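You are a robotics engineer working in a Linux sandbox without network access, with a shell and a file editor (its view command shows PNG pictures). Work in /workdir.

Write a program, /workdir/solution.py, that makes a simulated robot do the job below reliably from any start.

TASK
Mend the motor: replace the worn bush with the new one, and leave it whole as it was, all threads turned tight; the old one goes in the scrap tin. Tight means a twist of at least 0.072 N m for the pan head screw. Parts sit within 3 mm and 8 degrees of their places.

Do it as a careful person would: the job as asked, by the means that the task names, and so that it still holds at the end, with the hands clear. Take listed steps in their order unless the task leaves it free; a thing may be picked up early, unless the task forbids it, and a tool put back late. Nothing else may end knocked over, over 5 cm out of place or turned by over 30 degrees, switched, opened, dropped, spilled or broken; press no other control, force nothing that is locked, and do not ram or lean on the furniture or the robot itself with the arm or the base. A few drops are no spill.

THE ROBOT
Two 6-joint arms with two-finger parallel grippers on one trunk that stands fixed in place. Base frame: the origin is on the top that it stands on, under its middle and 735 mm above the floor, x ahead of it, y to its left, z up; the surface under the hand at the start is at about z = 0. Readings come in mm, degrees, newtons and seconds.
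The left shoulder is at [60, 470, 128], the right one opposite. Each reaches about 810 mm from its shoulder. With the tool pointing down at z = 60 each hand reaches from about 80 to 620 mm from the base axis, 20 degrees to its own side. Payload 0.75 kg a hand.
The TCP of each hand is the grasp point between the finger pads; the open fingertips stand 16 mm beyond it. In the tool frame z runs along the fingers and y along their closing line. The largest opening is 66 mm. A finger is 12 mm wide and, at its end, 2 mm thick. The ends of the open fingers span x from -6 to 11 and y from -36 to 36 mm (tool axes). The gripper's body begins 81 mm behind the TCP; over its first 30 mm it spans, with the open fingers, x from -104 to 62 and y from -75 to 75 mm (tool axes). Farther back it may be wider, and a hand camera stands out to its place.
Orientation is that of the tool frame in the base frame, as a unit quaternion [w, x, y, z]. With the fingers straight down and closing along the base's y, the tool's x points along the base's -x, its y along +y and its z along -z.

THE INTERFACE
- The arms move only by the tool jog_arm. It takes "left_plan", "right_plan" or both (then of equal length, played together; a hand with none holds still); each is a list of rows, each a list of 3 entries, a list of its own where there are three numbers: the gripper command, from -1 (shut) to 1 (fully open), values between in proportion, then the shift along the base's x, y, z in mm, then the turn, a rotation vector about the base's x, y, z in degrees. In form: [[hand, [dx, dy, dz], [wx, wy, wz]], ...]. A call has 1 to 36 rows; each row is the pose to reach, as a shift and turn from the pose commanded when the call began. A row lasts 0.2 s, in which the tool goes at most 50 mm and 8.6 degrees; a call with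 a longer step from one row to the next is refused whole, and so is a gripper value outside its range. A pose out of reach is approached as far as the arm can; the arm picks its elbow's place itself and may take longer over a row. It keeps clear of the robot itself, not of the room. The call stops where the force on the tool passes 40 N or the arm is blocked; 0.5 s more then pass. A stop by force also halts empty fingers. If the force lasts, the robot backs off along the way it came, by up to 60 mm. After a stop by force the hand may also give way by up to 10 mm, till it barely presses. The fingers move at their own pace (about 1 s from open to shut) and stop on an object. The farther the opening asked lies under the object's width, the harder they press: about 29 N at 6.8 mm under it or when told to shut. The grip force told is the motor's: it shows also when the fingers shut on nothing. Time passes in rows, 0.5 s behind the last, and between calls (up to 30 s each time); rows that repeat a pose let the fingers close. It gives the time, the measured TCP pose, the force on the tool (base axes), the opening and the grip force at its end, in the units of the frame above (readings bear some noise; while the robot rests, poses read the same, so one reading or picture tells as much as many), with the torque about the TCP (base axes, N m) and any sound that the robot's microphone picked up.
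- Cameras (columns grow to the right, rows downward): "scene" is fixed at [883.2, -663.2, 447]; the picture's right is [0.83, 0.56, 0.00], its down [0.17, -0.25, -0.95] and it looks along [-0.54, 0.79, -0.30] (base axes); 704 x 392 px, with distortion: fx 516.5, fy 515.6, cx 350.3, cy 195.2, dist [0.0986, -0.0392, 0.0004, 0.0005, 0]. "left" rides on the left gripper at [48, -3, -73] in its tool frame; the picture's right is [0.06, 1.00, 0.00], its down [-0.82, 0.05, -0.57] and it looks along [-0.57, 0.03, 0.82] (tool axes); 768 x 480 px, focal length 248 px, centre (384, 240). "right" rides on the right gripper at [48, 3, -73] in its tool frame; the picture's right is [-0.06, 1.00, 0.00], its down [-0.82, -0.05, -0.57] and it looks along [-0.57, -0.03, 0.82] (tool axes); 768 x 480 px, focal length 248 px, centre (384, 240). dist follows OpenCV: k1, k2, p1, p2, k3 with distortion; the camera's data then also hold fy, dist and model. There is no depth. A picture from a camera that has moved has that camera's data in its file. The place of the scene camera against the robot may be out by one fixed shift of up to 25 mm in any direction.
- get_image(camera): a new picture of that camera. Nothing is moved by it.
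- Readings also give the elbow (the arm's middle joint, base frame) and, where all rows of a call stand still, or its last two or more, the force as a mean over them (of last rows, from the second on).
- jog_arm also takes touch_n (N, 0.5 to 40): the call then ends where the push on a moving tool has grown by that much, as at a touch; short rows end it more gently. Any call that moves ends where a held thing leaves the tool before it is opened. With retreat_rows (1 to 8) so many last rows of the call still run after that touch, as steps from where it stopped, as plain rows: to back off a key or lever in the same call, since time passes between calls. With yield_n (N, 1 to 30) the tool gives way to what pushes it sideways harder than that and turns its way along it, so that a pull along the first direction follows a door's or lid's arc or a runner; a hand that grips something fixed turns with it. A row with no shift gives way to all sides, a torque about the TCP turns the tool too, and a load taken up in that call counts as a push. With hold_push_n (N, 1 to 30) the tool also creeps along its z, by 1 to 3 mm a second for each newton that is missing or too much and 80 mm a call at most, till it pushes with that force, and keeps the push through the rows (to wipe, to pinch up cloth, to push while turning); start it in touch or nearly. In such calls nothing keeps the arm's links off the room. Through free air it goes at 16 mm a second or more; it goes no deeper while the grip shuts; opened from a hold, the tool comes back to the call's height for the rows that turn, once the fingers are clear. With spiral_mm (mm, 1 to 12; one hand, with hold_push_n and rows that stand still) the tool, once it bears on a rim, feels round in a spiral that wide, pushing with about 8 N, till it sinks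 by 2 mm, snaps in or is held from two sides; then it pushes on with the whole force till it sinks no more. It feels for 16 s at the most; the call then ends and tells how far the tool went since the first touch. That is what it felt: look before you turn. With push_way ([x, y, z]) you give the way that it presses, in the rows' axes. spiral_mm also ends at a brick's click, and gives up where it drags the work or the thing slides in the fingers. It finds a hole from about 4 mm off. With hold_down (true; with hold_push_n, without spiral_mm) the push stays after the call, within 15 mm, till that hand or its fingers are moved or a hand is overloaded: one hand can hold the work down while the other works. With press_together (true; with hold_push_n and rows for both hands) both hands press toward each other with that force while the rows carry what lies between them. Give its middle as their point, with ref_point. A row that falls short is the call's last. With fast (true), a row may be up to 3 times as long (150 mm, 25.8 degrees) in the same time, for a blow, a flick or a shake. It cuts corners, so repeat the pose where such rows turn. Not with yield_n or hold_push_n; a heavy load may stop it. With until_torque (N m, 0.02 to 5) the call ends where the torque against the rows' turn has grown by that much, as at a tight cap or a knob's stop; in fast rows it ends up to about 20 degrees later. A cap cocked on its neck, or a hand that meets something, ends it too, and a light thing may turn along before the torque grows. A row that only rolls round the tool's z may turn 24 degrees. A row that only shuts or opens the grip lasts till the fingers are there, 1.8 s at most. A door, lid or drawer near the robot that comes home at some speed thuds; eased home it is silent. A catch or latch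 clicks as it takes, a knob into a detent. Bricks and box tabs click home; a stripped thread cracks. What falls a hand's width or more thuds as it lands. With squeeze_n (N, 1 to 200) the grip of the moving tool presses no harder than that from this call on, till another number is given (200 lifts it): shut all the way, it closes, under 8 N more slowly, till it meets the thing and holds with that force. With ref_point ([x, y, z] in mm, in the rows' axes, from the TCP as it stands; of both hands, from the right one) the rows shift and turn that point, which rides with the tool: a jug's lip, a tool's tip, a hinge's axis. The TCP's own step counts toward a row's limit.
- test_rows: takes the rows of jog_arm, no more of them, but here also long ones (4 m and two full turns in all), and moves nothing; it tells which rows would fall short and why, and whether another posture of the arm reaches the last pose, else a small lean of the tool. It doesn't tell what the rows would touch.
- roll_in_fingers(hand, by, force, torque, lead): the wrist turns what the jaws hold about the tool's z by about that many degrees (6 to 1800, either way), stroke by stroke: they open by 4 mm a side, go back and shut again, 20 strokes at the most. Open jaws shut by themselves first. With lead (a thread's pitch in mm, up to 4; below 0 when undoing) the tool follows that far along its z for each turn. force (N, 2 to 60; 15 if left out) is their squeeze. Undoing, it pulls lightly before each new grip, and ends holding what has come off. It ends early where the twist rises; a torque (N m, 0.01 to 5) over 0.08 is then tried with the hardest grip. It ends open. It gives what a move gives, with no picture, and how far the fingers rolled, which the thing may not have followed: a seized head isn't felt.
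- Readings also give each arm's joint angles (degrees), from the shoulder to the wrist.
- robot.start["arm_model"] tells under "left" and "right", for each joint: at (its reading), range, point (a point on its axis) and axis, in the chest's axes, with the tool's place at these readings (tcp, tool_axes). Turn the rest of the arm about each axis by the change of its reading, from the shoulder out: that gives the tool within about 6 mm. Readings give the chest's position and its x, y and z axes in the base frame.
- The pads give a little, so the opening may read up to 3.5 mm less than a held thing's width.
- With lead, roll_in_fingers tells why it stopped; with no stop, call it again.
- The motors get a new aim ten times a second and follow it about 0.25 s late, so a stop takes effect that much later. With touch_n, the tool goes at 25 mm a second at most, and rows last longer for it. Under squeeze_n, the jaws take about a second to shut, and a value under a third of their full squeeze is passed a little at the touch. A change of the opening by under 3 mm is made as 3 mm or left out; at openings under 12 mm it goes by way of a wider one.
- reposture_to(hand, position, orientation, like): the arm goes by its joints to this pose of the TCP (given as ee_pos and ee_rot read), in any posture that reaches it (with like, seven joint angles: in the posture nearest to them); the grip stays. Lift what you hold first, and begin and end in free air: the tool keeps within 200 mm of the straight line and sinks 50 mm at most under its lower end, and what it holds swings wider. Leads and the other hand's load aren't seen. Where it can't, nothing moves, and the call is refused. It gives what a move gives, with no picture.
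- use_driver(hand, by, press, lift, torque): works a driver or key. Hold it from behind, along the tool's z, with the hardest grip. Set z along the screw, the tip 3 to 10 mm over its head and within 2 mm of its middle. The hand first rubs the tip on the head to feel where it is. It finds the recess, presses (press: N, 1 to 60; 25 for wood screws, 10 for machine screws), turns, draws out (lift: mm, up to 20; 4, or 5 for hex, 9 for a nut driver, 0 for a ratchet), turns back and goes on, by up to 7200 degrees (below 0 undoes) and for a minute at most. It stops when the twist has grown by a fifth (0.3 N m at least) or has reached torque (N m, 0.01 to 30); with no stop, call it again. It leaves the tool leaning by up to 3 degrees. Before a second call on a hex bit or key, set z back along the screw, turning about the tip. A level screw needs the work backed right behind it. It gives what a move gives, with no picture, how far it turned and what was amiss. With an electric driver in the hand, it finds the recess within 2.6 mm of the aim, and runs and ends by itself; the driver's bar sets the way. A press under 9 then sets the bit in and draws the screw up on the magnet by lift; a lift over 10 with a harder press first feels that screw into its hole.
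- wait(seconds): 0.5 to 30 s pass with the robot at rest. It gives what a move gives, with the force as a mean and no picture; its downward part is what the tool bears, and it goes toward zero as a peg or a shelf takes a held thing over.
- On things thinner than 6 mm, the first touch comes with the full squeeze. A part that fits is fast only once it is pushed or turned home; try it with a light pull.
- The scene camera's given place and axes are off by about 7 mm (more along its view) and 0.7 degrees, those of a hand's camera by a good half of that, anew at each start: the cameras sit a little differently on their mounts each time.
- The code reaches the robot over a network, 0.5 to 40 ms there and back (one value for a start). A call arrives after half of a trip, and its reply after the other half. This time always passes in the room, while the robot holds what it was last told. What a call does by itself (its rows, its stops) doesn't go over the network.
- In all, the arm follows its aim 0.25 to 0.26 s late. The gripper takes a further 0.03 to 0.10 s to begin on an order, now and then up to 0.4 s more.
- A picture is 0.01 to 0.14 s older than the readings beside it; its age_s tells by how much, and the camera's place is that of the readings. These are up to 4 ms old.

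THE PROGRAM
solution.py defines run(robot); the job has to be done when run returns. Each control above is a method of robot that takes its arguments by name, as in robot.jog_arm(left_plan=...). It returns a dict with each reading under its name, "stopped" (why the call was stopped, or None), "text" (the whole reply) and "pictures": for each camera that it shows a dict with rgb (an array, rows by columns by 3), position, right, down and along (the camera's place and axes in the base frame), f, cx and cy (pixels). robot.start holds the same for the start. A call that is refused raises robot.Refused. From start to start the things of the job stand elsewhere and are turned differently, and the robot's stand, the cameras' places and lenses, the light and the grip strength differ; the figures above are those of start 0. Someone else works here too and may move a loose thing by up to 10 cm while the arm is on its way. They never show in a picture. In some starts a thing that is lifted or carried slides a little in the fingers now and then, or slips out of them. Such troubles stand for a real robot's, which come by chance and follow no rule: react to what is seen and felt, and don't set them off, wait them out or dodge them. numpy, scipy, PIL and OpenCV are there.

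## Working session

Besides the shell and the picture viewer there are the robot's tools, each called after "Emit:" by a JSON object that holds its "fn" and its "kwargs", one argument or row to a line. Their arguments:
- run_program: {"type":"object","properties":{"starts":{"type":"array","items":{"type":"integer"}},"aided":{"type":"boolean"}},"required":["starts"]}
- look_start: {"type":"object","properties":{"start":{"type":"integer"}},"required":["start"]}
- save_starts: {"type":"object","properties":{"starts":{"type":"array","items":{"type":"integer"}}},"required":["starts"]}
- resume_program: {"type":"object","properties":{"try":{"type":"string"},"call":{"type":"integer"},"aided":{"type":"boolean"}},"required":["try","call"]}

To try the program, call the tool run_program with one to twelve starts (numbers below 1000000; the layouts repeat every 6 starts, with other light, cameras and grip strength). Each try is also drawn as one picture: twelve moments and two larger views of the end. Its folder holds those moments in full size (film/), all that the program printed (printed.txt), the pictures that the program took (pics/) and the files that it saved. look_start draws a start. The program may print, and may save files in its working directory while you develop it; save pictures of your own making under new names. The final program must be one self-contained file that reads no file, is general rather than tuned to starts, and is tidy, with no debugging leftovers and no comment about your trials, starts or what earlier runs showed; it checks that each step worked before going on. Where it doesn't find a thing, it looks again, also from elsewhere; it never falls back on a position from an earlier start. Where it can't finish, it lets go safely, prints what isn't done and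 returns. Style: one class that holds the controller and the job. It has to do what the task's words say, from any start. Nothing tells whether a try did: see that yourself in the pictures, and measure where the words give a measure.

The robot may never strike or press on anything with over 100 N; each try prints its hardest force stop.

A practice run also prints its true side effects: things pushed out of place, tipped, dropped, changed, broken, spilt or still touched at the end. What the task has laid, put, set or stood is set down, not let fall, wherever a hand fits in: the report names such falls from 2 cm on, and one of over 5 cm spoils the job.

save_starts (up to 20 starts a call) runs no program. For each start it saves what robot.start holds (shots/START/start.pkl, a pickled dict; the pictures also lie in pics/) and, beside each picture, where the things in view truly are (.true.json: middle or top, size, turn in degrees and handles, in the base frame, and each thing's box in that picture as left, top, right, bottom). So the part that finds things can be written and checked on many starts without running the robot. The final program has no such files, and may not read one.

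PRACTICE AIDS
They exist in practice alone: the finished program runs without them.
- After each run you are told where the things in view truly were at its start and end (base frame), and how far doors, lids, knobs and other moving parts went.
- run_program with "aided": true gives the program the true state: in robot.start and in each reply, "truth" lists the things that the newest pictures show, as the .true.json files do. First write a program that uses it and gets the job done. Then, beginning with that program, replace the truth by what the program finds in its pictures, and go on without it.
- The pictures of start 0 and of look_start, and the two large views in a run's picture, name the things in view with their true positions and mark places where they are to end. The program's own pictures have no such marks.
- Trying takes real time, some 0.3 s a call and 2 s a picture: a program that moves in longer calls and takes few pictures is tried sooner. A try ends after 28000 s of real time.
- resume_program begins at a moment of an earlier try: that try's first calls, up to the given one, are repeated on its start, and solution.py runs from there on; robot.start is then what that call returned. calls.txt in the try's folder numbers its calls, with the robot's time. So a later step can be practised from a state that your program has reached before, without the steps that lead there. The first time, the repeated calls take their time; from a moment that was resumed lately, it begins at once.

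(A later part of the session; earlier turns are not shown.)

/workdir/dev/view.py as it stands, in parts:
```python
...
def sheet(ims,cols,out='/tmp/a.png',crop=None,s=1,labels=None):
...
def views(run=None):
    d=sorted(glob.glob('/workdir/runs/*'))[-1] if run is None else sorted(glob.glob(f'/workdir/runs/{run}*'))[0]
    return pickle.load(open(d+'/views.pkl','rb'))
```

```bash
cd /workdir && sed -n 940,1420p dev/core.py
```

```text
                raise Unfinished(f"neither hand has room to take the {ring.name}")
        raise Unfinished(f"the {ring.name} could not be gripped")

    def upright(self, hand, axis, place):
        """The tool's axes over a place that put a held thing's axis upright."""
        axes = self.attitude(hand, place)
        normal = np.cross(axes @ axis, UP)
        return turn(unit(normal + 1e-12) * np.degrees(np.arcsin(np.linalg.norm(normal)))) @ axes

    def carry(self, hand, held, place):
        """Carries a ring up, across and down till its foot is at a place. Tells whether it is still held."""
        height = CLEAR_Z if self.must_keep_high(hand, place) else BOARD_Z + 46
        way = (np.r_[self.pose(hand, held.foot)[0][:2], height], np.r_[place[:2], height], place)
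        kept = self.bring(hand, held.ring, held.foot, [(each, self.upright(hand, held.axis, each)) for each in way])
        self.places[held.ring] = np.r_[self.pose(hand, held.foot)[0][:2], BOARD_Z]
        return kept

    def set_down(self, hand, held, place):
        """Stands a ring at a place, unless it leaves the fingers on the way."""
        if self.carry(hand, held, place + 12 * UP):
            self.glide(hand, place - 2.5 * UP, self.upright(hand, held.axis, place), held.foot, step=3, free=False)
            self.log("set down", held.ring.name, self.pose(hand, held.foot)[0] - place, self.reading[hand + "_ft_force"])
            self.let_go(hand, held.ring)

    def lay_out(self, hand, held, place):
        """Stands a ring at a place on the board, and sees that it stands there."""
        for _ in range(3):
            self.set_down(hand, held, place)
            if np.linalg.norm(self.locate(hand, held.ring) - place) < 15:
                return
            held = self.pick_up(hand, held.ring)
        raise Unfinished(f"the {held.ring.name} could not be laid out")

    def hand_over(self, hand, ring):
        """Moves a ring from the hand's own side of the board to where the other hand reaches it."""
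        if ring not in self.places:
            self.places[ring] = self.search_ring(hand, ring, self.beside_motor((-10, 200)))
        self.lay_out(hand, self.pick_up(hand, ring), self.beside_motor(HAND_OVER))
        self.withdraw(hand)

    def sight_shaft(self, hand, lean=RING_LEAN, roll=0.0):
        back = unit((self.shoulder[hand] - self.motor[:3]) * [1, 1, 0])
        for short, height in ((0, 20), (15, 20), (30, 20), (0, 40), (45, 35)):
            self.go_over(hand, self.on_shaft(SHAFT_Z + height) + short * back, lean, roll)
            view = self.look(hand)
            if self.sight_posts(view):
                return view
        raise Unfinished("the open motor was not made out")

    def take_off(self, hand, ring):
        """Draws a ring off the shaft and lays it out on the board."""
        for _ in range(5):
            self.set_gap(hand, ring.opening)
            self.sight_shaft(hand)
            held = self.take_ring(hand, ring, self.on_shaft(ring.seat))
            if held and self.draw_off(hand, ring, held.foot, None, SHAFT_Z + 5):
                return self.lay_out(hand, held, self.beside_motor(LAYOUT[ring]))
        raise Unfinished(f"the {ring.name} does not come off the shaft")

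    def has_slid(self, view, held):
        expected, axis = view["tcp"] + view["tool"] @ held.foot, view["tool"] @ held.axis
        foot, seen_axis, share = self.fit_ring(view, held.ring, expected, [2, 2, 0.01, 3, 3], axis)
        top = held.ring.height * (seen_axis - axis) + foot - expected
        self.log("in hand", held.ring.name, foot - expected, top, np.degrees(seen_axis - axis), share)
        return np.linalg.norm(top) > 2.0

    def slide_on(self, hand, held):
        """Threads a held ring on the shaft and lowers it to its seat. Tells whether the hand got there."""
        ring, axes = held.ring, self.upright(hand, held.axis, self.motor[:3])
        bore = held.foot + ring.lead * held.axis
        view = self.look(hand)
        self.sight_posts(view)
        if self.has_slid(view, held):
            return False
        self.glide(hand, self.on_shaft(SHAFT_Z + 4), axes, bore, step=5, free=False)
        self.settle(hand, self.on_shaft(SHAFT_Z + 3), axes, bore, within=0.5, height=1.5, tries=10)
        if not self.press_down(hand, self.on_shaft(SHAFT_Z - 8), axes, bore, SHAFT_Z - 5, (0.8, 1.2, 1.6, 2.0)):
            return False
        self.glide(hand, self.on_shaft(ring.seat + 10), axes, held.foot, step=6, free=False)
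        return self.press_down(hand, self.on_shaft(ring.seat - 3), axes, held.foot, ring.seat + 2.5, (0.6, 1.0, 1.4))

    def seat(self, hand, held, snaps):
        """Pushes a ring home, lets go and looks whether it sits. The retainer must have snapped in or lie low."""
        ring = held.ring
        for _ in range(5):
            if held:
                if not ring.soft:
                    self.push_home(hand)
                self.let_go(hand, ring)
            foot, _, share = self.fit_ring(self.sight_shaft(hand), ring, self.on_shaft(ring.seat), [0.3, 0.3, 4, 0.01, 0.01])
            self.log("SEATED", ring.name, foot - self.on_shaft(ring.seat), share, self.snaps - snaps)
            if foot[2] - ring.seat < (1.4 if ring is RETAINER and self.snaps == snaps else 4.5):
                return
            held = self.take_ring(hand, ring, self.on_shaft(foot[2]))
            if held:
                self.glide(hand, self.on_shaft(ring.seat - 3), None, held.foot, step=2.5, free=False)
        raise Unfinished(f"the {ring.name} does not go home")

    def put_on(self, hand, ring):
        """Takes a ring from the board and seats it on the shaft."""
        place = self.places[ring]
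        for _ in range(6):
            held, snaps = self.pick_up(hand, ring), self.snaps
            if not self.carry(hand, held, self.on_shaft(CLEAR_Z)):
                continue
            down = self.slide_on(hand, held)
            if not self.holds(hand, ring):
                self.log("LOST at shaft", ring.name)
                self.let_go(hand, ring)
                self.sight_shaft(hand)
                down = held = self.take_ring(hand, ring, self.on_shaft(ring.seat))
            if down:
                del self.places[ring]
                return self.seat(hand, held, snaps)
            if held:
                self.log("AGAIN", ring.name)
                self.glide(hand, self.on_shaft(CLEAR_Z), None, held.foot, step=6, free=False)
                self.set_down(hand, held, place)
        raise Unfinished(f"the {ring.name} does not go on the shaft")

    def locate_tin(self, hand):
        for view in self.views_round(hand, self.beside_motor((-30, 280))):
            tin = self.find_tin(view)
            if tin is not None:
                return tin
        raise Unfinished("the scrap tin was not found")

    def scrap(self, hand, ring):
        """Stands a ring in the tin, once the tin's floor is seen below it."""
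        place = self.places[ring]
        for _ in range(4):
            tin = self.locate_tin(hand)
            held = self.pick_up(hand, ring)
            if not self.carry(hand, held, tin + 40 * UP):
                continue
            view = self.look(hand)
            floor = self.is_red(view, tin + polar(30, bearing(view["at"] - tin) + np.arange(-100, 101, 10)))
            self.log("over tin", floor.mean())
            if floor.mean() > 0.94:
                self.set_down(hand, held, tin)
                return self.withdraw(hand)
            self.set_down(hand, held, place)
        raise Unfinished(f"the {ring.name} could not be put in the tin")

    # ---------------------------------------------------------------- cap

    def cap_in_hand(self, view, cap):
        """Corrects the place and axes of the held cap's top in the tool's frame by its vents."""
        top, axes = view["tcp"] + view["tool"] @ cap.top, view["tool"] @ cap.axes
        found = self.find_cap(view, top[2], top)
        if found is None:
            self.log("cap in hand not seen")
            return cap
        seen = found[1] @ about_z(90 * round(wrap(bearing(axes[:, 0]) - bearing(found[1][:, 0])) / 90))
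        self.log("cap in hand", found[0] - top, turn_of(seen @ axes.T), len(found[2]))
        return Cap(view["tool"].T @ (found[0] - view["tcp"]), view["tool"].T @ seen)

    def grip_cap(self, hand, top, yaw):
        """Grips the cap by its boss. Gives how it is held, or None."""
        if not self.grasp(hand, BOSS, top, about_z(-180 - CAP_ROLL) @ self.attitude(hand, top, CAP_LEAN, 180.0)):
            return None
        view = self.look(hand)
        return self.cap_in_hand(view, Cap(self.in_tool(hand, top), view["tool"].T @ about_z(yaw)))

    def carry_cap(self, hand, cap, top, yaw):
        """Carries the cap over the shaft's height till its top is at a place. Tells whether it is still held."""
        (origin, first), last = self.pose(hand, cap.top), about_z(yaw) @ cap.axes.T
        kept = self.bring(hand, BOSS, cap.top, [(np.r_[origin[:2], CAP_CLEAR_Z], first),
                                                (np.r_[top[:2], CAP_CLEAR_Z], last), (top, last)])
        here, axes = self.pose(hand, cap.top)
        self.parked_cap = np.r_[here[:2], BOARD_Z + CAP_HEIGHT, bearing(axes @ cap.axes[:, 0])]
        return kept

    def locate_cap(self, hand):
        """Finds the cap on the board: from close above where it was left, else from higher up and all round."""
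        near, yaw = self.parked_cap[:3], self.parked_cap[3]
        search = self.views_round(hand, near)
        while True:
            if near is not None and np.linalg.norm(near[:2] - self.motor[:2]) > 120:
                self.set_gap(hand, BOSS.opening)
                self.go_over(hand, near + 65 * UP, CAP_LEAN, CAP_ROLL)
                found = self.find_cap(self.look(hand), near[2], near)
                if found is not None:
                    self.parked_cap = np.r_[found[0][:2], near[2], yaw + wrap(bearing(found[1][:, 0]) - yaw, 90)]
                    return self.parked_cap[:3], self.parked_cap[3]
            view = next(search, None)
            if view is None:
                raise Unfinished("the cap was not found standing on the board")
            found = self.find_cap(view, self.parked_cap[2])
            near = None if found is None else np.r_[found[0][:2], self.parked_cap[2]]

    def park_cap(self, hand, cap):
        """Lifts the held cap off the shaft, stands it on the board and sees that it stands."""
        top = self.beside_motor(CAP_PLACE) + CAP_HEIGHT * UP
        yaw = self.motor[3] + bearing(top - self.shoulder[hand]) - bearing(self.motor[:3] - self.shoulder[hand])
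        if not self.draw_off(hand, BOSS, cap.top, about_z(self.motor[3]) @ cap.axes.T, CAP_CLEAR_Z - 6):
            return False
        if self.carry_cap(hand, cap, top + 12 * UP, yaw):
            self.glide(hand, top - 2.5 * UP, about_z(yaw) @ cap.axes.T, cap.top, step=2.5, free=False)
            self.let_go(hand, BOSS)
        self.locate_cap(hand)
        return True

    def take_cap_off(self, hand):
        """Lifts the cap off with its loose screws hanging in it. If the motor hangs on, undoes them further."""
        for _ in range(4):
            self.set_gap(hand, BOSS.opening)
            self.go_over(hand, self.on_shaft(SHAFT_Z + 20), CAP_LEAN, CAP_ROLL)
            self.sight_cap(hand)
            cap = self.grip_cap(hand, self.motor[:3], self.motor[3])
            if cap is None:
                continue
            top, axes = self.pose(hand, cap.top)
            self.glide(hand, top + 16 * UP, axes, cap.top, step=3, free=False)
            self.log("cap lift", self.pose(hand, cap.top)[0] - top, self.reading[hand + "_ft_force"])
            if not self.holds(hand, BOSS):
                self.let_go(hand, BOSS)
            elif self.pose(hand, cap.top)[0][2] < top[2] + 11:
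                self.glide(hand, top - UP, axes, cap.top, step=3, free=False)
                self.let_go(hand, BOSS)
                for angle in SCREW_ANGLES:
                    self.spin_screw(hand, angle, -1, 500, THREAD_LENGTH - 1)
            elif self.park_cap(hand, cap):
                return
        raise Unfinished("the cap does not come off")

    def screw_heads(self, view, feet, axis):
        """How far each screw's head is seen from where it is expected, and whether it was seen at all."""
        offsets, shares = [], []
        for foot in feet:
            fits = [self.fit_ring(view, SCREW_HEAD, foot + start, [1.5, 1.5, 0.01, 0.01, 0.01], axis)
                    for start in np.r_[[[0, 0, 0]], polar(1.3, [0, 120, 240])]]
            seen, _, share = max(fits, key=lambda fit: fit[2])
            offsets.append(seen - foot)
            shares.append(share)
        self.log("heads", np.array(offsets)[:, :2].round(1).tolist(), np.array(shares))
        return np.array(offsets), np.array(shares) > 0.7

    def screw_tips(self, view, cap):
        """The middle and axes of the tips of the screws that hang in the cap's wide holes, in the tool's frame."""
        top, axes = view["tcp"] + view["tool"] @ cap.top, view["tool"] @ cap.axes
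        holes = polar(SCREW_CIRCLE, SCREW_ANGLES)
        offsets, seen = self.screw_heads(view, top + holes @ axes.T, axes[:, 2])
        offsets = offsets @ axes * seen[:, None] * [1, 1, 0]

        def misses(values):
            return np.linalg.norm(offsets - np.r_[values[:2], 0] - np.radians(values[2]) * np.cross(UP, holes), axis=1) * seen

        values = least_squares(lambda v: np.r_[misses(v) ** 2, 0.05 * v], np.zeros(3)).x
        self.log("pattern", values, misses(values))
        return cap.top + cap.axes @ np.r_[values[:2], -SCREW_LENGTH], cap.axes @ about_z(values[2])

    def watch_cap(self, hand):
        """Brings a hand's camera level with the cap, where it sees all four screws against the room, and looks."""
        side = self.motor[3] + 90 * np.sign(self.shoulder[hand][1])
        axes = about_z(side + 210) @ turn([0, -80, 0]) @ DOWN
        camera = self.motor[:3] + polar(135, side, 11)
        self.set_gap(hand, 4)
        self.glide(hand, camera - 70 * axes[:, 2] + 30 * UP, axes, CAMERA_AT[hand], step=20)
        self.glide(hand, camera, axes, CAMERA_AT[hand], step=10)
        self.settle(hand, camera, axes, CAMERA_AT[hand], within=2.0, height=1.5, tries=8)
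        return self.look(hand)

    def dip_cap(self, hand, tips, pattern):
        """Lowers the cap by the smallest taps of the shoulder till its screws reach into the posts.
        While their tips are still clear, the wrist keeps them over the holes."""
        rest, eagerness = self.aim[hand].copy(), 0.5
        for _ in range(30):
            middle, axes = self.pose(hand, tips)
            levels = middle[2] + polar(SCREW_CIRCLE, SCREW_ANGLES) @ (axes @ pattern)[2]
            self.log("tap", eagerness, middle - self.on_shaft(POST_Z), wrap(bearing(axes @ pattern[:, 0]) - self.motor[3]), np.ptp(levels))
            if levels.max() < POST_Z - 2.6:
                return
            joints = self.joints[hand]
            if levels.min() > POST_Z:
                position, _, jacobian = self.forward(hand, joints + self.errors[hand][:6])
                lever = jacobian[:3, 3:] + np.radians(np.cross(jacobian[3:, 3:].T, middle - position)).T
                miss = np.r_[self.motor[:2] - middle[:2], wrap(self.motor[3] - bearing(axes @ pattern[:, 0]))]
                rest[3:] += 0.4 * np.linalg.solve(np.r_[lever[:2], jacobian[5:, 3:]], miss)
            rest[1] = joints[1] + (self.band(hand, joints) + self.band_shift[hand]).mean(0)[1]
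            self.send(hand, [np.r_[rest[0], self.height_tap(hand, -eagerness), rest[2:]], rest.copy()])
            sunk = middle[2] - self.pose(hand, tips)[0][2]
            eagerness += 0.5 * (int(sunk < 0.5) - int(sunk > 1.8))

    def head_heights(self, hand, cap, empty):
        """How high each screw stands over the held cap: seen from the side, by what it hides of an empty view.
        Also gives the places of their holes."""
        view = self.look(empty["hand"])
        now, room = (cv2.GaussianBlur(np.log(each["rgb"] + 25), (0, 0), 0.7) for each in (view, empty))
        now -= np.median((now - room)[np.abs(room.mean(2) - 4.9) < 0.5], axis=0)
        darkest, brightest = cv2.erode(room, None), cv2.dilate(room, None)
        top, axes = self.pose(hand, cap.top)
        holes = top + polar(SCREW_CIRCLE, SCREW_ANGLES) @ (axes @ cap.axes).T
        across, levels = unit(np.cross(UP, top - view["at"])), np.arange(0, 11, 0.25)

        def hidden(middle, half_width):
            cut = middle + np.arange(-half_width, half_width + 0.1, 0.25)[:, None] * across + levels[:, None, None] * UP
            seen, behind = colours(now, project(view, cut)), project(empty, cut - view["at"] + empty["at"])
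            change = np.maximum(seen - colours(brightest, behind), colours(darkest, behind) - seen).max(2)
            return (change > 0.12).astype(np.float32)

        boss = np.where(np.abs(np.arange(-19, 19.1, 0.25)) < 16.5, 1.0, -1.0)
        aside = np.correlate(hidden(top, 25)[levels > 7].mean(0) - 0.5, boss).argmax() / 4 - 6
        heights = [np.max(levels * (cv2.blur(hidden(hole + aside * across, 3.5), (9, 3)).max(1) > 0.6)) for hole in holes]
        self.log("heights", np.array(heights), holes[:, 2] - CAP_Z, aside)
        return np.array(heights), holes

    def enter_screws(self, hand, cap, empty):
        """Dips the cap till each screw is in its post; one that has missed it is pushed up and stands proud.
        Gives how the cap is held, or None."""
        for _ in range(3):
            view = self.look(hand)
            cap = self.cap_in_hand(view, cap)
            tips, pattern = self.screw_tips(view, cap)
            self.settle(hand, self.on_shaft(POST_Z + 5.5), about_z(self.motor[3]) @ pattern.T, tips, within=0.9, height=2.0, angle=1.3)
            hanging, holes = self.head_heights(hand, cap, empty)
            unraised = hanging[np.linalg.norm(holes - empty["at"], axis=1).argsort()[:2]].min()
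            self.dip_cap(hand, tips, pattern)
            heights, holes = self.head_heights(hand, cap, empty)
            seats = holes[:, 2] + heights - unraised
            entered, missed = np.maximum(holes[:, 2], CAP_Z + THREAD_LENGTH), POST_Z + SCREW_LENGTH
            self.log("VERDICT", seats - entered, missed - entered)
            if np.all((seats > holes[:, 2] - 2) & (seats < (entered + missed) / 2 + 0.2)):
                return cap
            self.send(hand, [np.r_[self.aim[hand][0], self.height_tap(hand, 7), self.aim[hand][2:]]])
        return None

    def put_cap_on(self, hand, helper):
        """Takes the cap from the board and seats it on the motor, with each screw in its post."""
        for _ in range(6):
            self.sight_shaft(hand, CAP_LEAN, CAP_ROLL)
            cap = self.grip_cap(hand, *self.locate_cap(hand))
            if cap is None or not self.carry_cap(hand, cap, self.on_shaft(CAP_CLEAR_Z), self.motor[3]):
                continue
            empty = self.watch_cap(helper)
            cap = self.cap_in_hand(self.look(hand), cap)
            self.glide(hand, self.on_shaft(CAP_Z + 21), about_z(self.motor[3]) @ cap.axes.T, cap.top, step=8, free=False)
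            entered = self.holds(hand, BOSS) and self.enter_screws(hand, cap, empty)
            self.glide(helper, self.pose(helper)[0] + polar(80, bearing(empty["at"] - self.motor[:3]), 40))
            if entered:
                break
            if not self.park_cap(hand, cap):
                self.take_cap_off(hand)
        else:
            raise Unfinished("the cap's screws could not be brought into their posts")
        axes = about_z(self.motor[3]) @ entered.axes.T
        if not self.press_down(hand, self.on_shaft(CAP_Z - 3), axes, entered.top, CAP_Z + 1.5, (0.6, 1.0, 1.4)):
            raise Unfinished("the cap does not go home")
        self.let_go(hand, BOSS)
        self.withdraw(helper)

    # ---------------------------------------------------------------- survey

    def find_motor(self):
        for x, y in LOOKOUTS:
            self.travel("right", np.array([x, y, SAFE_Z]), 8.0, 0.0)
            found = self.find_cap(self.look("right"), CAP_Z)
            self.log("lookout", x, y, None if found is None else (found[0], len(found[2])))
            if found is not None and len(found[2]) >= 20:
                return np.r_[found[0][:2], CAP_Z, bearing(found[1][:, 0])]
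        raise Unfinished("the motor was not found")

    def learn_arm(self, hand, motor):
        """Calibrates an arm from its fingertips over the bare board and from views of the cap."""
        side = np.sign(self.shoulder[hand][1])
        for dx, dy, z in ((-40, 200, 90), (-20, 240, 70), (-60, 170, 70), (0, 200, 110), (-50, 260, 60), (-30, 180, 130)):
            place = np.r_[motor[:2] + [dx, side * (dy - 20 * (side + 1))], z]
            self.travel(hand, np.r_[place[:2], max(z, self.pose(hand)[0][2])], 0.0, 0.0)
            self.travel(hand, place, 0.0, 0.0)
            view = self.look(hand)
            corners = self.find_fingertips(view)
            self.log("fingertips", hand, corners is not None)
            if corners is not None:
                break
        else:
            raise Unfinished(f"the {hand} camera does not make out the fingertips")
        fingertips, sightings = [(view, corners)], []
        self.calibrate(hand, fingertips, sightings, motor)
        self.rise(hand, SAFE_Z, step=25.0)
        back = unit((self.shoulder[hand] - motor[:3]) * [1, 1, 0])
        for short, height, lean, roll in CAP_VIEWS[hand]:
            self.travel(hand, motor[:3] + short * back + height * UP, lean, roll)
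            view = self.look(hand)
            found = self.find_cap(view, CAP_Z, motor[:3])
            self.log("  vents", None if found is None else len(found[2]))
            if found is not None:
                sightings.append((view, found[2], found[3]))
                motor = self.calibrate(hand, fingertips, sightings, motor)
        if len(sightings) < 4:
            raise Unfinished(f"the {hand} camera does not make out the cap")
        return motor

    def survey(self):
        """Calibrates both arms on the motor, and swings them about their bases till they agree on its place."""
        for hand in HANDS:
            self.fix_aim(hand)
        self.withdraw("left")
        right = self.learn_arm("right", self.find_motor())
        self.withdraw("right")
        left = self.learn_arm("left", right)
        self.withdraw("left")
        arms = {"left": left[:3] - self.shoulder["left"], "right": right[:3] - self.shoulder["right"]}
        swings = np.degrees(np.linalg.solve(np.c_[np.cross(UP, arms["left"]), np.cross(arms["right"], UP)][:2], (right - left)[:2]))
        for hand, swing in zip(HANDS, swings):
            self.errors[hand][0] += swing * self.chain[hand]["axes"][0, 2]
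        self.motor = np.r_[self.shoulder["right"] + about_z(swings[1]) @ arms["right"], right[3] + swings[1]]
        self.log("SURVEY", swings, self.motor)

    # ---------------------------------------------------------------- the job

    def steps(self):
        """The job in its order: what each step is called, its method and its arguments."""
        screws = list(enumerate(SCREW_ANGLES, 1))
        return [
            ("find the motor", self.survey),
            *((f"undo screw {number}", self.undo_screw, "right", angle) for number, angle in screws),
            ("take the cap off", self.take_cap_off, "right"),
            *((f"take the {ring.name} off", self.take_off, "right", ring) for ring in (SLINGER, RETAINER, FELT, WORN_BUSH)),
            ("make way for the left hand", self.withdraw, "right"),
            ("put the worn bush in the scrap tin", self.scrap, "left", WORN_BUSH),
            ("fetch the new bush", self.hand_over, "left", NEW_BUSH),
            *((f"put the {ring.name} on", self.put_on, "right", ring) for ring in (NEW_BUSH, FELT, RETAINER, SLINGER)),
            ("put the cap on", self.put_cap_on, "right", "left"),
            *((f"tighten screw {number}", self.tighten_screw, "right", angle) for number, angle in screws),
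            ("take the hand away", self.withdraw, "right")]

    def stand_down(self, hand):
        """Lowers what a hand holds till it bears on something, lets go of it and withdraws."""
        try:
            if self.grip[hand] == -1 and self.gap(hand) > 11:
                place, lean = self.pose(hand)[0], self.lean_and_roll(hand)[0]
                for z in np.arange(place[2] - 6, BOARD_Z - 6, -6):
                    self.travel(hand, np.r_[place[:2], z], lean, step=3, free=False)
                    if self.pose(hand)[0][2] > z + 7:
                        break
            self.set_gap(hand, self.gap(hand) + 10, squeeze_n=200)
            self.withdraw(hand)
        except (Unfinished, self.robot.Refused) as reason:
            print(f"The {hand} hand is not clear: {reason}.")

    def mend(self):
        steps = self.steps()
        for done, (_, method, *arguments) in enumerate(steps):
            try:
                method(*arguments)
            except (Unfinished, self.robot.Refused) as reason:
                for hand in HANDS:
                    self.stand_down(hand)
                print(f"Stopped: {reason}. Not done: {'; '.join(step[0] for step in steps[done:])}.")
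                return
        print("The new bush is in, the motor is whole with its screws tight, and the worn bush is in the scrap tin.")


def run(robot):
    MotorRepair(robot).mend()
```

```bash
cd /workdir && cat dev/full.py dev/devtools.py mk.sh L dev/view.py dev/an30.py
```

```text
def heads(s):
    T=[t for t in s.robot.truth or [] if 'centre' in t]
    cap=[t for t in T if 'end cap' in t['name']]; H=[t for t in T if 'head' in t['name']]
    out=[]
    for a in SCREW_ANGLES:
        h=[t for t in H if abs(wrap(bearing(np.array(t['centre'])-[430,-50,0])-a))<30]
        out.append((h[0]['centre'][2],h[0]['tilt']) if h else None)
    return [(t['centre'],t['tilt']) for t in cap],out
class D2(Dev):
    offs=[]
    def head_heights(s,hand,cap,empty):
        h=super().head_heights(hand,cap,empty); s.views[-1].update(cap=s.pose(hand,cap.top)[0],capaxes=s.pose(hand)[1]@cap.axes,empty=empty['id'],heights=h[0]); s.log('TRUE',heads(s)); return h
    def screw_tips(s,view,cap):
        t,p=super().screw_tips(view,cap)
        if s.offs:
            o=s.offs.pop(0); t=t+p@np.array(o); s.log('OFFSET',o)
        return t,p
def T(s,*n):
    return [(t['name'][-8:],t['centre'],t['tilt']) for t in s.robot.truth or [] if any(k in t['name'] for k in n) and 'centre' in t]
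NAMES='cal u225 u45 u315 u135 capoff off0 off1 off2 off3 way scrap swap on0 on1 on2 on3 capon t225 t45 t315 t135 end'.split()
def go(s):
    steps=s.steps()
    if not hasattr(s,'step'): s.step=0
    while s.step<len(steps):
        name=NAMES[s.step]; _,f,*a=steps[s.step]; f(*a); s.step+=1; s.checkpoint(name)
        s.log('TRUTH',T(s,'head','cap','customer') if name[0] in 'cute' else T(s,'bush','felt','retainer','slinger','customer'))
RESUME=None
def run(robot):
    s=D2(robot,RESUME); s.guarded(lambda: go(s))


import pickle, time, traceback, glob
np.set_printoptions(precision=2, suppress=True, linewidth=220)
class Counted:
    def __init__(s, r): s.r=r; s.n=0; s.start=r.start; s.Refused=r.Refused; s.truth=None; s.f=None
    def __getattr__(s, k):
        f=getattr(s.r,k)
        def g(**kw):
            o=f(**kw); s.n+=1
            if o.get('truth'): s.truth=o['truth']
            return o
        return g
class Dev(MotorRepair):
    def __init__(s, robot, resume=None):
        s.lf=open('log.txt','w'); s.snaps=0; s.views=[]; s.rec=[]; s.t0=time.time(); s.verbose=False
        r=Counted(robot)
        if resume:
            st=pickle.load(open(resume,'rb')); r.n=st.pop('n'); s.__dict__.update(st); s.robot=r; s.places={q:st.get('places',{})[q.name] for q in (SLINGER,FELT,RETAINER,WORN_BUSH,NEW_BUSH) if q.name in st.get('places',{})}
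        else: super().__init__(r)
    def log(s,*a):
        if not s.verbose and isinstance(a[0],str) and a[0].startswith('  '): return
        print(f'[{s.robot.n} {s.reading["t"]:.0f}s]',*[round(float(x),2) if isinstance(x,(float,np.floating)) else x for x in a],file=s.lf,flush=True)
    def note(s,reply):
        o=super().note(reply)
        if 'heard' in reply.get('text',''): s.log('HEARD',reply['text'].partition('heard:')[2].split('\n')[0],reply.get('heard'))
        return o
    def send(s,hand,aims,gaps=None,**o):
        q0=s.joints[hand].copy(); a0=s.aim[hand].copy(); ok=super().send(hand,aims,gaps,**o); r=s.reading
        s.rec.append(dict(hand=hand,q0=q0,a0=a0,aims=np.array(aims),q=s.joints[hand].copy(),F=r[hand+'_ft_force'],M=r[hand+'_moment'],t=r['t'],ok=ok,n=s.robot.n,gap=s.gap(hand))); return ok
    def look(s,hand):
        v=super().look(hand); v['id']=len(s.views)
        s.views.append(dict(v,rgb=v['rgb'].astype(np.uint8),n=s.robot.n,truth=s.robot.truth,motor=None if s.motor is None else s.motor.copy(),errors=s.errors[hand].copy())); s.log('view',v['id'],hand,'tip',v['tcp']+v['tool']@TIP,'gap',v['gap']); return v
    def tr(s,*names):
        T=s.robot.truth
        if isinstance(T,dict): T=T.get('things',T)
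        return [(t['name'][-8:],t.get('centre'),t.get('yaw'),t.get('tilt')) for t in (T or []) if any(n in t['name'] for n in names) and 'centre' in t]
    def screw_heads_(s,view,feet,axis):
        s.log('true heads',[(t['centre'],t['tilt']) for t in s.robot.truth or [] if ('head' in t['name'] or 'cap' in t['name']) and 'centre' in t]); return super().screw_heads(view,feet,axis)
    def st(s,h,tag=''):
        o=s.reading; p,R=s.pose(h)
        s.log(tag,'tip',p,'z',R[:,2],'q',s.joints[h],'F',o[h+'_ft_force'],'M',o[h+'_moment'],'gap',o[h+'_finger_gap'],o[h+'_gripper_force'],o['stopped'] or '')
    def extra(s):
        return ' | '.join(l for l in s.reading['text'].split('\n') if not l.startswith(('left_','right_','t:','chest')))
    def checkpoint(s,name):
        st={k:v for k,v in s.__dict__.items() if k not in('robot','lf','views','t0','verbose','rec')}; st['n']=s.robot.n
        st['reading']={k:v for k,v in s.reading.items() if k!='pictures'}
        st={k:({kk.name:vv for kk,vv in v.items()} if k=='places' else v) for k,v in st.items()}
        pickle.dump(st,open(f'ck_{name}.pkl','wb')); s.log('CHECKPOINT',name,'call',s.robot.n)
    def guarded(s,f):
        try: f()
        except Exception: s.log(traceback.format_exc())
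        s.log('real',time.time()-s.t0); pickle.dump(s.views,open('views.pkl','wb')); pickle.dump((s.rec,s.chain),open('rec.pkl','wb'))
#!/bin/bash
cd /workdir; cat dev/core.py dev/devtools.py dev/$1.py > solution.py; python3 -m py_compile solution.py
#!/bin/bash
cat $(ls -d /workdir/runs/* | tail -1)/log.txt | grep -v "] view" | cut -c1-${1:-330}
import pickle,sys,numpy as np,cv2,glob
def load(run):
    d=glob.glob(f'/workdir/runs/{int(run):03d}_*')[0] if str(run).isdigit() else run
    return pickle.load(open(d+'/log.pkl','rb'))
def pics(run,name=None): return [e for e in load(run) if e['tag']=='pic' and (name is None or e['name']==name)]
def sheet(ims,cols,out='/tmp/a.png',crop=None,s=1,labels=None):
    L=[]
    for i,im in enumerate(ims):
        if crop: im=im[crop[1]:crop[3],crop[0]:crop[2]]
        if s!=1: im=cv2.resize(im,None,fx=s,fy=s,interpolation=cv2.INTER_CUBIC if s>1 else cv2.INTER_AREA)
        im=np.ascontiguousarray(im)
        cv2.putText(im,str(labels[i] if labels else i),(4,14),0,0.45,(0,255,0),1)
        L.append(im)
    h=max(i.shape[0] for i in L); w=max(i.shape[1] for i in L)
    W=np.zeros((h*((len(L)+cols-1)//cols),w*min(cols,len(L)),3),np.uint8)
    for i,im in enumerate(L): W[(i//cols)*h:(i//cols)*h+im.shape[0],(i%cols)*w:(i%cols)*w+im.shape[1]]=im
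    cv2.imwrite(out,W[:,:,::-1])
def views(run=None):
    d=sorted(glob.glob('/workdir/runs/*'))[-1] if run is None else sorted(glob.glob(f'/workdir/runs/{run}*'))[0]
    return pickle.load(open(d+'/views.pkl','rb'))
import sys,pickle,numpy as np
sys.path.insert(0,'dev')
import core
from core import *
np.set_printoptions(precision=2,suppress=True,linewidth=200)
def load(run,ck='cal'):
    rec,chain=pickle.load(open(f'runs/{run}/rec.pkl','rb'))
    m=MotorRepair.__new__(MotorRepair); m.chain=chain
    import re
    class U(pickle.Unpickler):
        def find_class(s,mod,name):
            if mod=='<run_path>': return getattr(core,name)
            return super().find_class(mod,name)
    st=U(open(f'runs/{run}/ck_{ck}.pkl','rb')).load(); m.__dict__.update(st)
    return m,rec
def tip(m,hand,q,pt=TIP):
    p,R,_=m.forward(hand,q+m.errors[hand][:6]); return p+R@pt
if __name__=='__main__':
    m,rec=load(sys.argv[1]); a,b=int(sys.argv[2]),int(sys.argv[3])
    for r in rec:
        if a<=r['n']<=b:
            h=r['hand']; print(r['n'],h[0],len(r['aims']),'tip',tip(m,h,r['q']),'aimtip',tip(m,h,r['aims'][-1]),'lead',r['aims'][-1]-r['q'],'F',r['F'],'gap',r['gap'],'' if r['ok'] else 'STOP')
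```

```bash
cd /workdir && for s in 101 102; do echo == $s; grep -v "] view" runs/057_start$s/log.txt | awk '/CHECKPOINT on3/{f=1} f' | cut -c1-260 | tail -42; done
```

```text
== 101
[812 1370s] brought cap's boss [-1.71  0.27 -1.66]
[815 1378s] settled 0 [-0.46 -0.56 -0.85 -0.32 -0.19 -0.38]
[819 1380s] cap in hand [-0.01  0.01 -0.02] [-0.46  0.    0.1 ] 27
[822 1384s] cap in hand [-0.   -0.03  0.03] [0.38 0.07 0.04] 27
[822 1384s] heads [[-0.1, 0.5], [0.4, 0.4], [0.5, 0.4], [-0.6, -1.4]] [0.8  0.87 0.93 0.51]
[822 1384s] pattern [ 0.23  0.43 -0.09] [0.33 0.1  0.33 0.  ]
[827 1389s] settled 5 [-0.2  -0.41 -1.48  0.89 -0.41 -0.01]
[829 1390s] heights [8.25 4.25 7.25 4.5 ] [18.34 17.22 17.96 17.59] 1.0
[829 1390s] TRUE ([([427.0, -49.0, 121.0], 1)], [(128.0, 1), (127.0, 1), (128.0, 1), (128.0, 1)])
[829 1390s] tap 0.5 [0.32 0.47 7.17] 0.0 1.12
[830 1391s] tap 0.0 [-0.11  0.81  5.04] -0.02 1.5
[831 1392s] tap 0.0 [0.93 1.09 4.49] 0.03 1.28
[832 1393s] tap 0.5 [-0.44 -0.63  4.34] -0.07 1.89
[833 1394s] tap 1.0 [0.69 0.01 4.16] -0.01 1.57
[834 1394s] tap 1.5 [-0.61 -0.81  4.27] -0.09 2.07
[835 1395s] tap 2.0 [0.08 0.82 4.27] -0.03 1.55
[836 1396s] tap 2.0 [0.83 0.54 2.86] 0.0 1.67
[837 1397s] tap 2.0 [-0.53 -0.74  1.42] -0.06 2.35
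[838 1398s] tap 1.5 [ 0.49 -0.85 -0.57] -0.05 2.4
[839 1399s] tap 1.0 [ 0.02 -0.93 -2.38] -0.12 2.73
[840 1400s] tap 0.5 [-0.59 -0.25 -6.32] -0.07 3.16
[842 1401s] heights [2.5  5.75 3.25 4.5 ] [5.86 2.7  4.5  4.06] 1.25
[842 1401s] TRUE ([([427.0, -49.0, 108.0], 1)], [(115.0, 0), (115.0, 0), (115.0, 0), (115.0, 0)])
[842 1401s] VERDICT [-1.75 -0.8  -1.5  -0.69] [4.74 5.6  5.6  5.6 ]
[844 1403s] pressing 0.6 [-0.02  0.53  1.52] [0.9, 3.3, 2.2] 29.2
[845 1406s] pressing 1.0 [0.3  0.67 1.75] [2.3, 6.6, 2.2] 29.2
[846 1408s] pressing 1.4 [0.43 1.02 0.57] [4.8, 8.8, 0.8] 29.2
[847 1411s] Traceback (most recent call last):
  File "solution.py", line 1445, in guarded
    try: f()
         ~^^
  File "solution.py", line 1476, in <lambda>
    s=D2(robot,RESUME); s.guarded(lambda: go(s))
                                          ~~^^^
  File "solution.py", line 1472, in go
    name=NAMES[s.step]; _,f,*a=steps[s.step]; f(*a); s.step+=1; s.checkpoint(name)
                                              ~^^^^
  File "solution.py", line 1287, in put_cap_on
    raise Unfinished("the cap does not go home")
<run_path>.Unfinished: the cap does not go home

[847 1411s] real 1783.87
== 102
[791 1316s] settled 0 [ 0.19 -0.91  1.75 -0.15 -0.23 -0.17]
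[792 1317s] settled 0 [-0.16 -0.78 -0.25 -0.08 -0.19 -0.29]
[795 1319s] cap in hand [-0.46  0.11  0.01] [ 0.43 -0.47  0.16] 30
[796 1322s] brought cap's boss [-2.11 -0.9   0.52]
[797 1325s] brought cap's boss [-0.66 -0.53 -2.53]
[800 1332s] settled 0 [ 0.47 -1.22 -0.04 -0.52 -0.12 -0.38]
[804 1334s] cap in hand [0.01 0.06 0.01] [-0.27 -0.33  0.18] 25
[807 1338s] cap in hand [ 0.01  0.   -0.06] [0.12 0.07 0.04] 26
[807 1338s] heads [[-0.2, 1.6], [0.2, 1.8], [-0.1, 1.5], [0.4, -0.8]] [0.85 0.84 0.91 0.29]
[807 1338s] pattern [ 0.02  1.69 -0.15] [0.19 0.22 0.12 0.  ]
[809 1341s] settled 2 [ 0.44 -0.17 -0.36  0.21 -0.21 -0.02]
[811 1342s] heights [6.25 4.   5.75 4.5 ] [16.8  16.33 16.56 16.57] 0.25
[811 1342s] TRUE ([([430.0, -51.0, 120.0], 1)], [(127.0, 1), (126.0, 1), (127.0, 1), (127.0, 1)])
[811 1342s] tap 0.5 [-0.57 -0.03  5.96] -0.0 0.48
[812 1343s] tap 1.0 [-0.17  0.28  5.98] 0.01 0.28
[813 1344s] tap 1.0 [-0.26  0.5   4.48] 0.03 0.44
[814 1344s] tap 1.0 [-0.53  0.09  2.84] 0.01 0.83
[815 1345s] tap 0.5 [0.16 0.54 0.88] -0.01 1.06
[816 1346s] tap 0.0 [ 0.39 -0.16 -1.75] -0.05 1.48
[817 1347s] tap 0.5 [ 1.29  1.25 -1.3 ] 0.01 0.97
[818 1348s] tap 0.0 [-0.78  0.25 -6.26] -0.04 2.17
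[820 1349s] heights [2.5  4.5  3.   3.75] [5.5  3.33 4.45 4.38] 0.25
[820 1349s] TRUE ([([430.0, -50.0, 108.0], 1)], [(115.0, 0), (115.0, 0), (115.0, 1), (115.0, 0)])
[820 1349s] VERDICT [-1.5  -1.17 -1.55 -0.87] [5.1 5.6 5.6 5.6]
[822 1352s] pressing 0.6 [0.33 0.23 2.13] [4.5, 5.3, 1.0] 29.0
[823 1354s] pressing 1.0 [0.13 0.59 1.58] [2.4, 1.5, -0.2] 29.0
[824 1357s] pressing 1.4 [0.46 0.64 1.72] [1.4, 3.7, 0.9] 29.0
[825 1359s] Traceback (most recent call last):
  File "solution.py", line 1445, in guarded
    try: f()
         ~^^
  File "solution.py", line 1476, in <lambda>
    s=D2(robot,RESUME); s.guarded(lambda: go(s))
                                          ~~^^^
  File "solution.py", line 1472, in go
    name=NAMES[s.step]; _,f,*a=steps[s.step]; f(*a); s.step+=1; s.checkpoint(name)
                                              ~^^^^
  File "solution.py", line 1287, in put_cap_on
    raise Unfinished("the cap does not go home")
<run_path>.Unfinished: the cap does not go home

[825 1359s] real 1716.1
```

```bash
cd /workdir && for s in 8 25 33 14 100 103 106 107; do echo == $s; grep -v "] view" runs/057_start$s/log.txt | awk '/CHECKPOINT on3/{f=1} f; /CHECKPOINT capon/{exit}' | grep -E "pressing|VERDICT|HEARD|STOP" | cut -c1-200; done
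```

```text
== 8
[870 1493s] VERDICT [-1.   -0.5  -1.   -0.25] [2.62 5.11 3.74 3.99]
[872 1496s] pressing 0.6 [-0.19  0.23  1.92] [1.2, 3.5, 2.9] 28.9
[873 1498s] pressing 1.0 [-0.41  0.33  0.05] [3.6, 6.8, 0.9] 28.9
[874 1501s] pressing 1.4 [-0.28  1.16 -0.66] [0.9, 3.5, 2.8] 28.9
== 25
[813 1374s] VERDICT [-1.75 -1.38 -1.47 -1.15] [5.09 5.6  5.6  5.6 ]
[815 1376s] pressing 0.6 [-0.08  0.63  1.97] [3.6, 4.9, 1.6] 28.9
[816 1379s] pressing 1.0 [-0.46  0.23 -1.49] [1.3, 4.4, -2.7] 28.9
== 33
[853 1405s] VERDICT [1.   2.   0.   1.75] [3.47 5.54 4.31 4.7 ]
[855 1408s] pressing 0.6 [0.26 0.22 1.83] [2.8, 4.3, 2.8] 28.8
[856 1410s] pressing 1.0 [ 0.27  0.73 -1.49] [3.2, 5.2, 0.2] 28.8
== 14
[874 1478s] VERDICT [-0.75  0.98 -1.42 -0.17] [5.17 5.6  5.6  5.6 ]
[876 1481s] pressing 0.6 [-0.38  0.12 -0.32] [3.4, 5.3, -0.3] 29.2
== 100
[820 1367s] VERDICT [-1.    0.36 -0.43 -0.28] [4.93 5.6  5.6  5.6 ]
[822 1370s] pressing 0.6 [-0.11  0.49  1.6 ] [2.9, 5.3, 1.8] 29.3
[823 1372s] pressing 1.0 [-0.11  0.17 -1.25] [2.1, 5.2, -2.5] 29.3
== 103
[847 1423s] VERDICT [-0.5  -0.75 -1.   -0.25] [2.48 3.96 3.4  3.03]
[849 1426s] pressing 0.6 [ 0.02  0.21 -1.33] [3.8, 4.5, 1.3] 28.8
== 106
[831 1371s] VERDICT [-1.   -0.36 -0.68 -0.27] [5.44 5.6  5.6  5.6 ]
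[833 1374s] pressing 0.6 [0.13 1.19 1.85] [2.4, 4.0, 2.2] 29.2
[834 1376s] pressing 1.0 [-0.5   0.6  -1.37] [1.2, 4.8, -1.8] 29.0
== 107
[801 1372s] VERDICT [ 1.   -1.25 -1.25 -0.5 ] [3.78 5.24 4.9  4.12]
[803 1374s] pressing 0.6 [0.54 0.46 2.05] [1.1, 3.4, 2.3] 28.9
[804 1377s] pressing 1.0 [-0.11 -0.19  1.83] [2.5, 1.8, -0.3] 28.9
[805 1380s] pressing 1.4 [ 1.02  0.67 -1.28] [1.8, 3.1, 1.8] 28.9
```

```bash
cd /workdir && python3 dev/an30.py 057_start101 840 848; python3 dev/an30.py 057_start102 818 826; python3 dev/an30.py 057_start107 800 807; ls runs/057_start101 runs/057_start101/film; cat runs/057_start101/printed.txt | head
```

```text
840 r 2 tip [423.33 -50.97 128.35] aimtip [425.7  -49.58 149.  ] lead [-0.06 -1.83 -0.41 -0.13 -0.37 -0.14] F [2.3, 2.3, -1.8] gap 29.2 
843 l 4 tip [474.39  84.76 193.36] aimtip [474.08  86.24 211.44] lead [-0.25 -1.56 -0.3  -0.37  0.36  0.44] F [3.5, -2.5, -0.1] gap 5.1 
844 r 3 tip [423.5  -50.62 126.95] aimtip [426.62 -49.91 146.58] lead [-0.12 -2.08  0.29 -0.3  -1.11  0.27] F [0.9, 3.3, 2.2] gap 29.2 
845 r 10 tip [423.78 -50.53 127.16] aimtip [427.48 -54.4  144.67] lead [-0.45 -1.73 -0.13 -0.26  0.23 -0.39] F [2.3, 6.6, 2.2] gap 29.2 
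846 r 10 tip [423.9  -50.18 125.98] aimtip [427.36 -54.31 144.64] lead [-0.49 -1.86 -0.15 -0.13  0.34 -0.59] F [4.8, 8.8, 0.8] gap 29.2 
847 r 10 tip [424.08 -50.04 126.  ] aimtip [422.54 -46.44 145.36] lead [ 0.3  -2.    0.11  0.1  -0.68 -0.14] F [2.6, 3.7, 1.9] gap 29.2 
818 r 2 tip [429.65 -50.72 128.68] aimtip [432.91 -49.64 149.75] lead [-0.07 -1.76 -0.55 -0.35 -0.33  0.04] F [-3.2, -2.0, -4.0] gap 29.2 
821 l 4 tip [482.83  85.01 195.4 ] aimtip [482.61  85.88 212.86] lead [-0.15 -1.43 -0.37 -0.17  0.26  0.26] F [3.2, -2.9, -1.3] gap 4.6 
822 r 4 tip [430.21 -49.66 127.86] aimtip [429.82 -46.   149.34] lead [ 0.35 -1.75 -0.67 -0.24 -0.05  0.33] F [4.5, 5.3, 1.0] gap 29.0 
823 r 10 tip [430.01 -49.24 127.31] aimtip [428.97 -47.   147.9 ] lead [ 0.23 -2.01 -0.11 -0.01 -0.25 -0.26] F [2.4, 1.5, -0.2] gap 29.0 
824 r 10 tip [430.37 -49.25 127.45] aimtip [434.38 -50.03 148.18] lead [-0.32 -1.93 -0.21 -0.16 -0.43 -0.26] F [1.4, 3.7, 0.9] gap 29.0 
825 r 10 tip [430.31 -49.42 127.09] aimtip [429.85 -45.96 148.34] lead [ 0.36 -2.09  0.02 -0.32 -0.73  0.48] F [2.6, 3.4, -0.2] gap 29.0 
802 l 4 tip [476.12  85.74 193.68] aimtip [475.15  87.77 212.07] lead [-0.24 -1.73 -0.09 -0.16  0.38  0.31] F [3.2, -2.4, -1.6] gap 4.4 
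803 r 4 tip [425.31 -49.04 128.49] aimtip [424.67 -45.94 147.41] lead [ 0.33 -1.79 -0.15 -0.26 -0.45 -0.  ] F [1.1, 3.4, 2.3] gap 28.9 
804 r 10 tip [424.63 -49.64 128.27] aimtip [423.23 -47.94 145.66] lead [ 0.2  -1.64 -0.26  0.06  0.1   0.05] F [2.5, 1.8, -0.3] gap 28.9 
805 r 10 tip [425.84 -48.85 125.17] aimtip [430.51 -51.1  146.17] lead [-0.47 -2.02 -0.14 -0.17 -0.29 -0.34] F [1.8, 3.1, 1.8] gap 28.9 
806 r 1 tip [428.46 -49.96 125.67] aimtip [430.51 -51.1  146.17] lead [-0.17 -2.01 -0.11 -0.2  -0.08 -0.07] F [3.5, 5.2, -0.5] gap 46.6 
807 r 3 tip [431.79 -52.87 160.09] aimtip [433.42 -52.76 185.88] lead [-0.24 -1.9  -1.21  0.32  0.37 -0.46] F [-0.3, 0.8, -1.3] gap 46.6 
runs/057_start101:
calls.txt
ck_cal.pkl
ck_capoff.pkl
ck_off0.pkl
ck_off1.pkl
ck_off2.pkl
ck_off3.pkl
ck_on0.pkl
ck_on1.pkl
ck_on2.pkl
ck_on3.pkl
ck_scrap.pkl
ck_swap.pkl
ck_u135.pkl
ck_u225.pkl
ck_u315.pkl
ck_u45.pkl
ck_way.pkl
film
film.png
log.txt
pics
printed.txt
rec.pkl
solution.py
views.pkl

runs/057_start101/film:
00_0s.png
01_52s.png
02_88s.png
03_152s.png
04_215s.png
05_341s.png
06_472s.png
07_682s.png
08_804s.png
09_995s.png
10_1164s.png
11_1411s.png
```

```bash
cd /workdir && python3 - <<'E'
import sys; sys.path.insert(0,'dev')
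from view import *
V=views('057_start101')
print(len(V),[ (v['id'],v['hand'],v['n']) for v in V[-8:]])
ims=[V[-1]['rgb'],V[-2]['rgb'],V[-5]['rgb'],V[-3]['rgb']]
sheet(ims,2)
E
```

```text
73 [(65, 'right', 794), (66, 'right', 800), (67, 'right', 810), (68, 'left', 817), (69, 'right', 819), (70, 'right', 822), (71, 'left', 829), (72, 'left', 842)]
```

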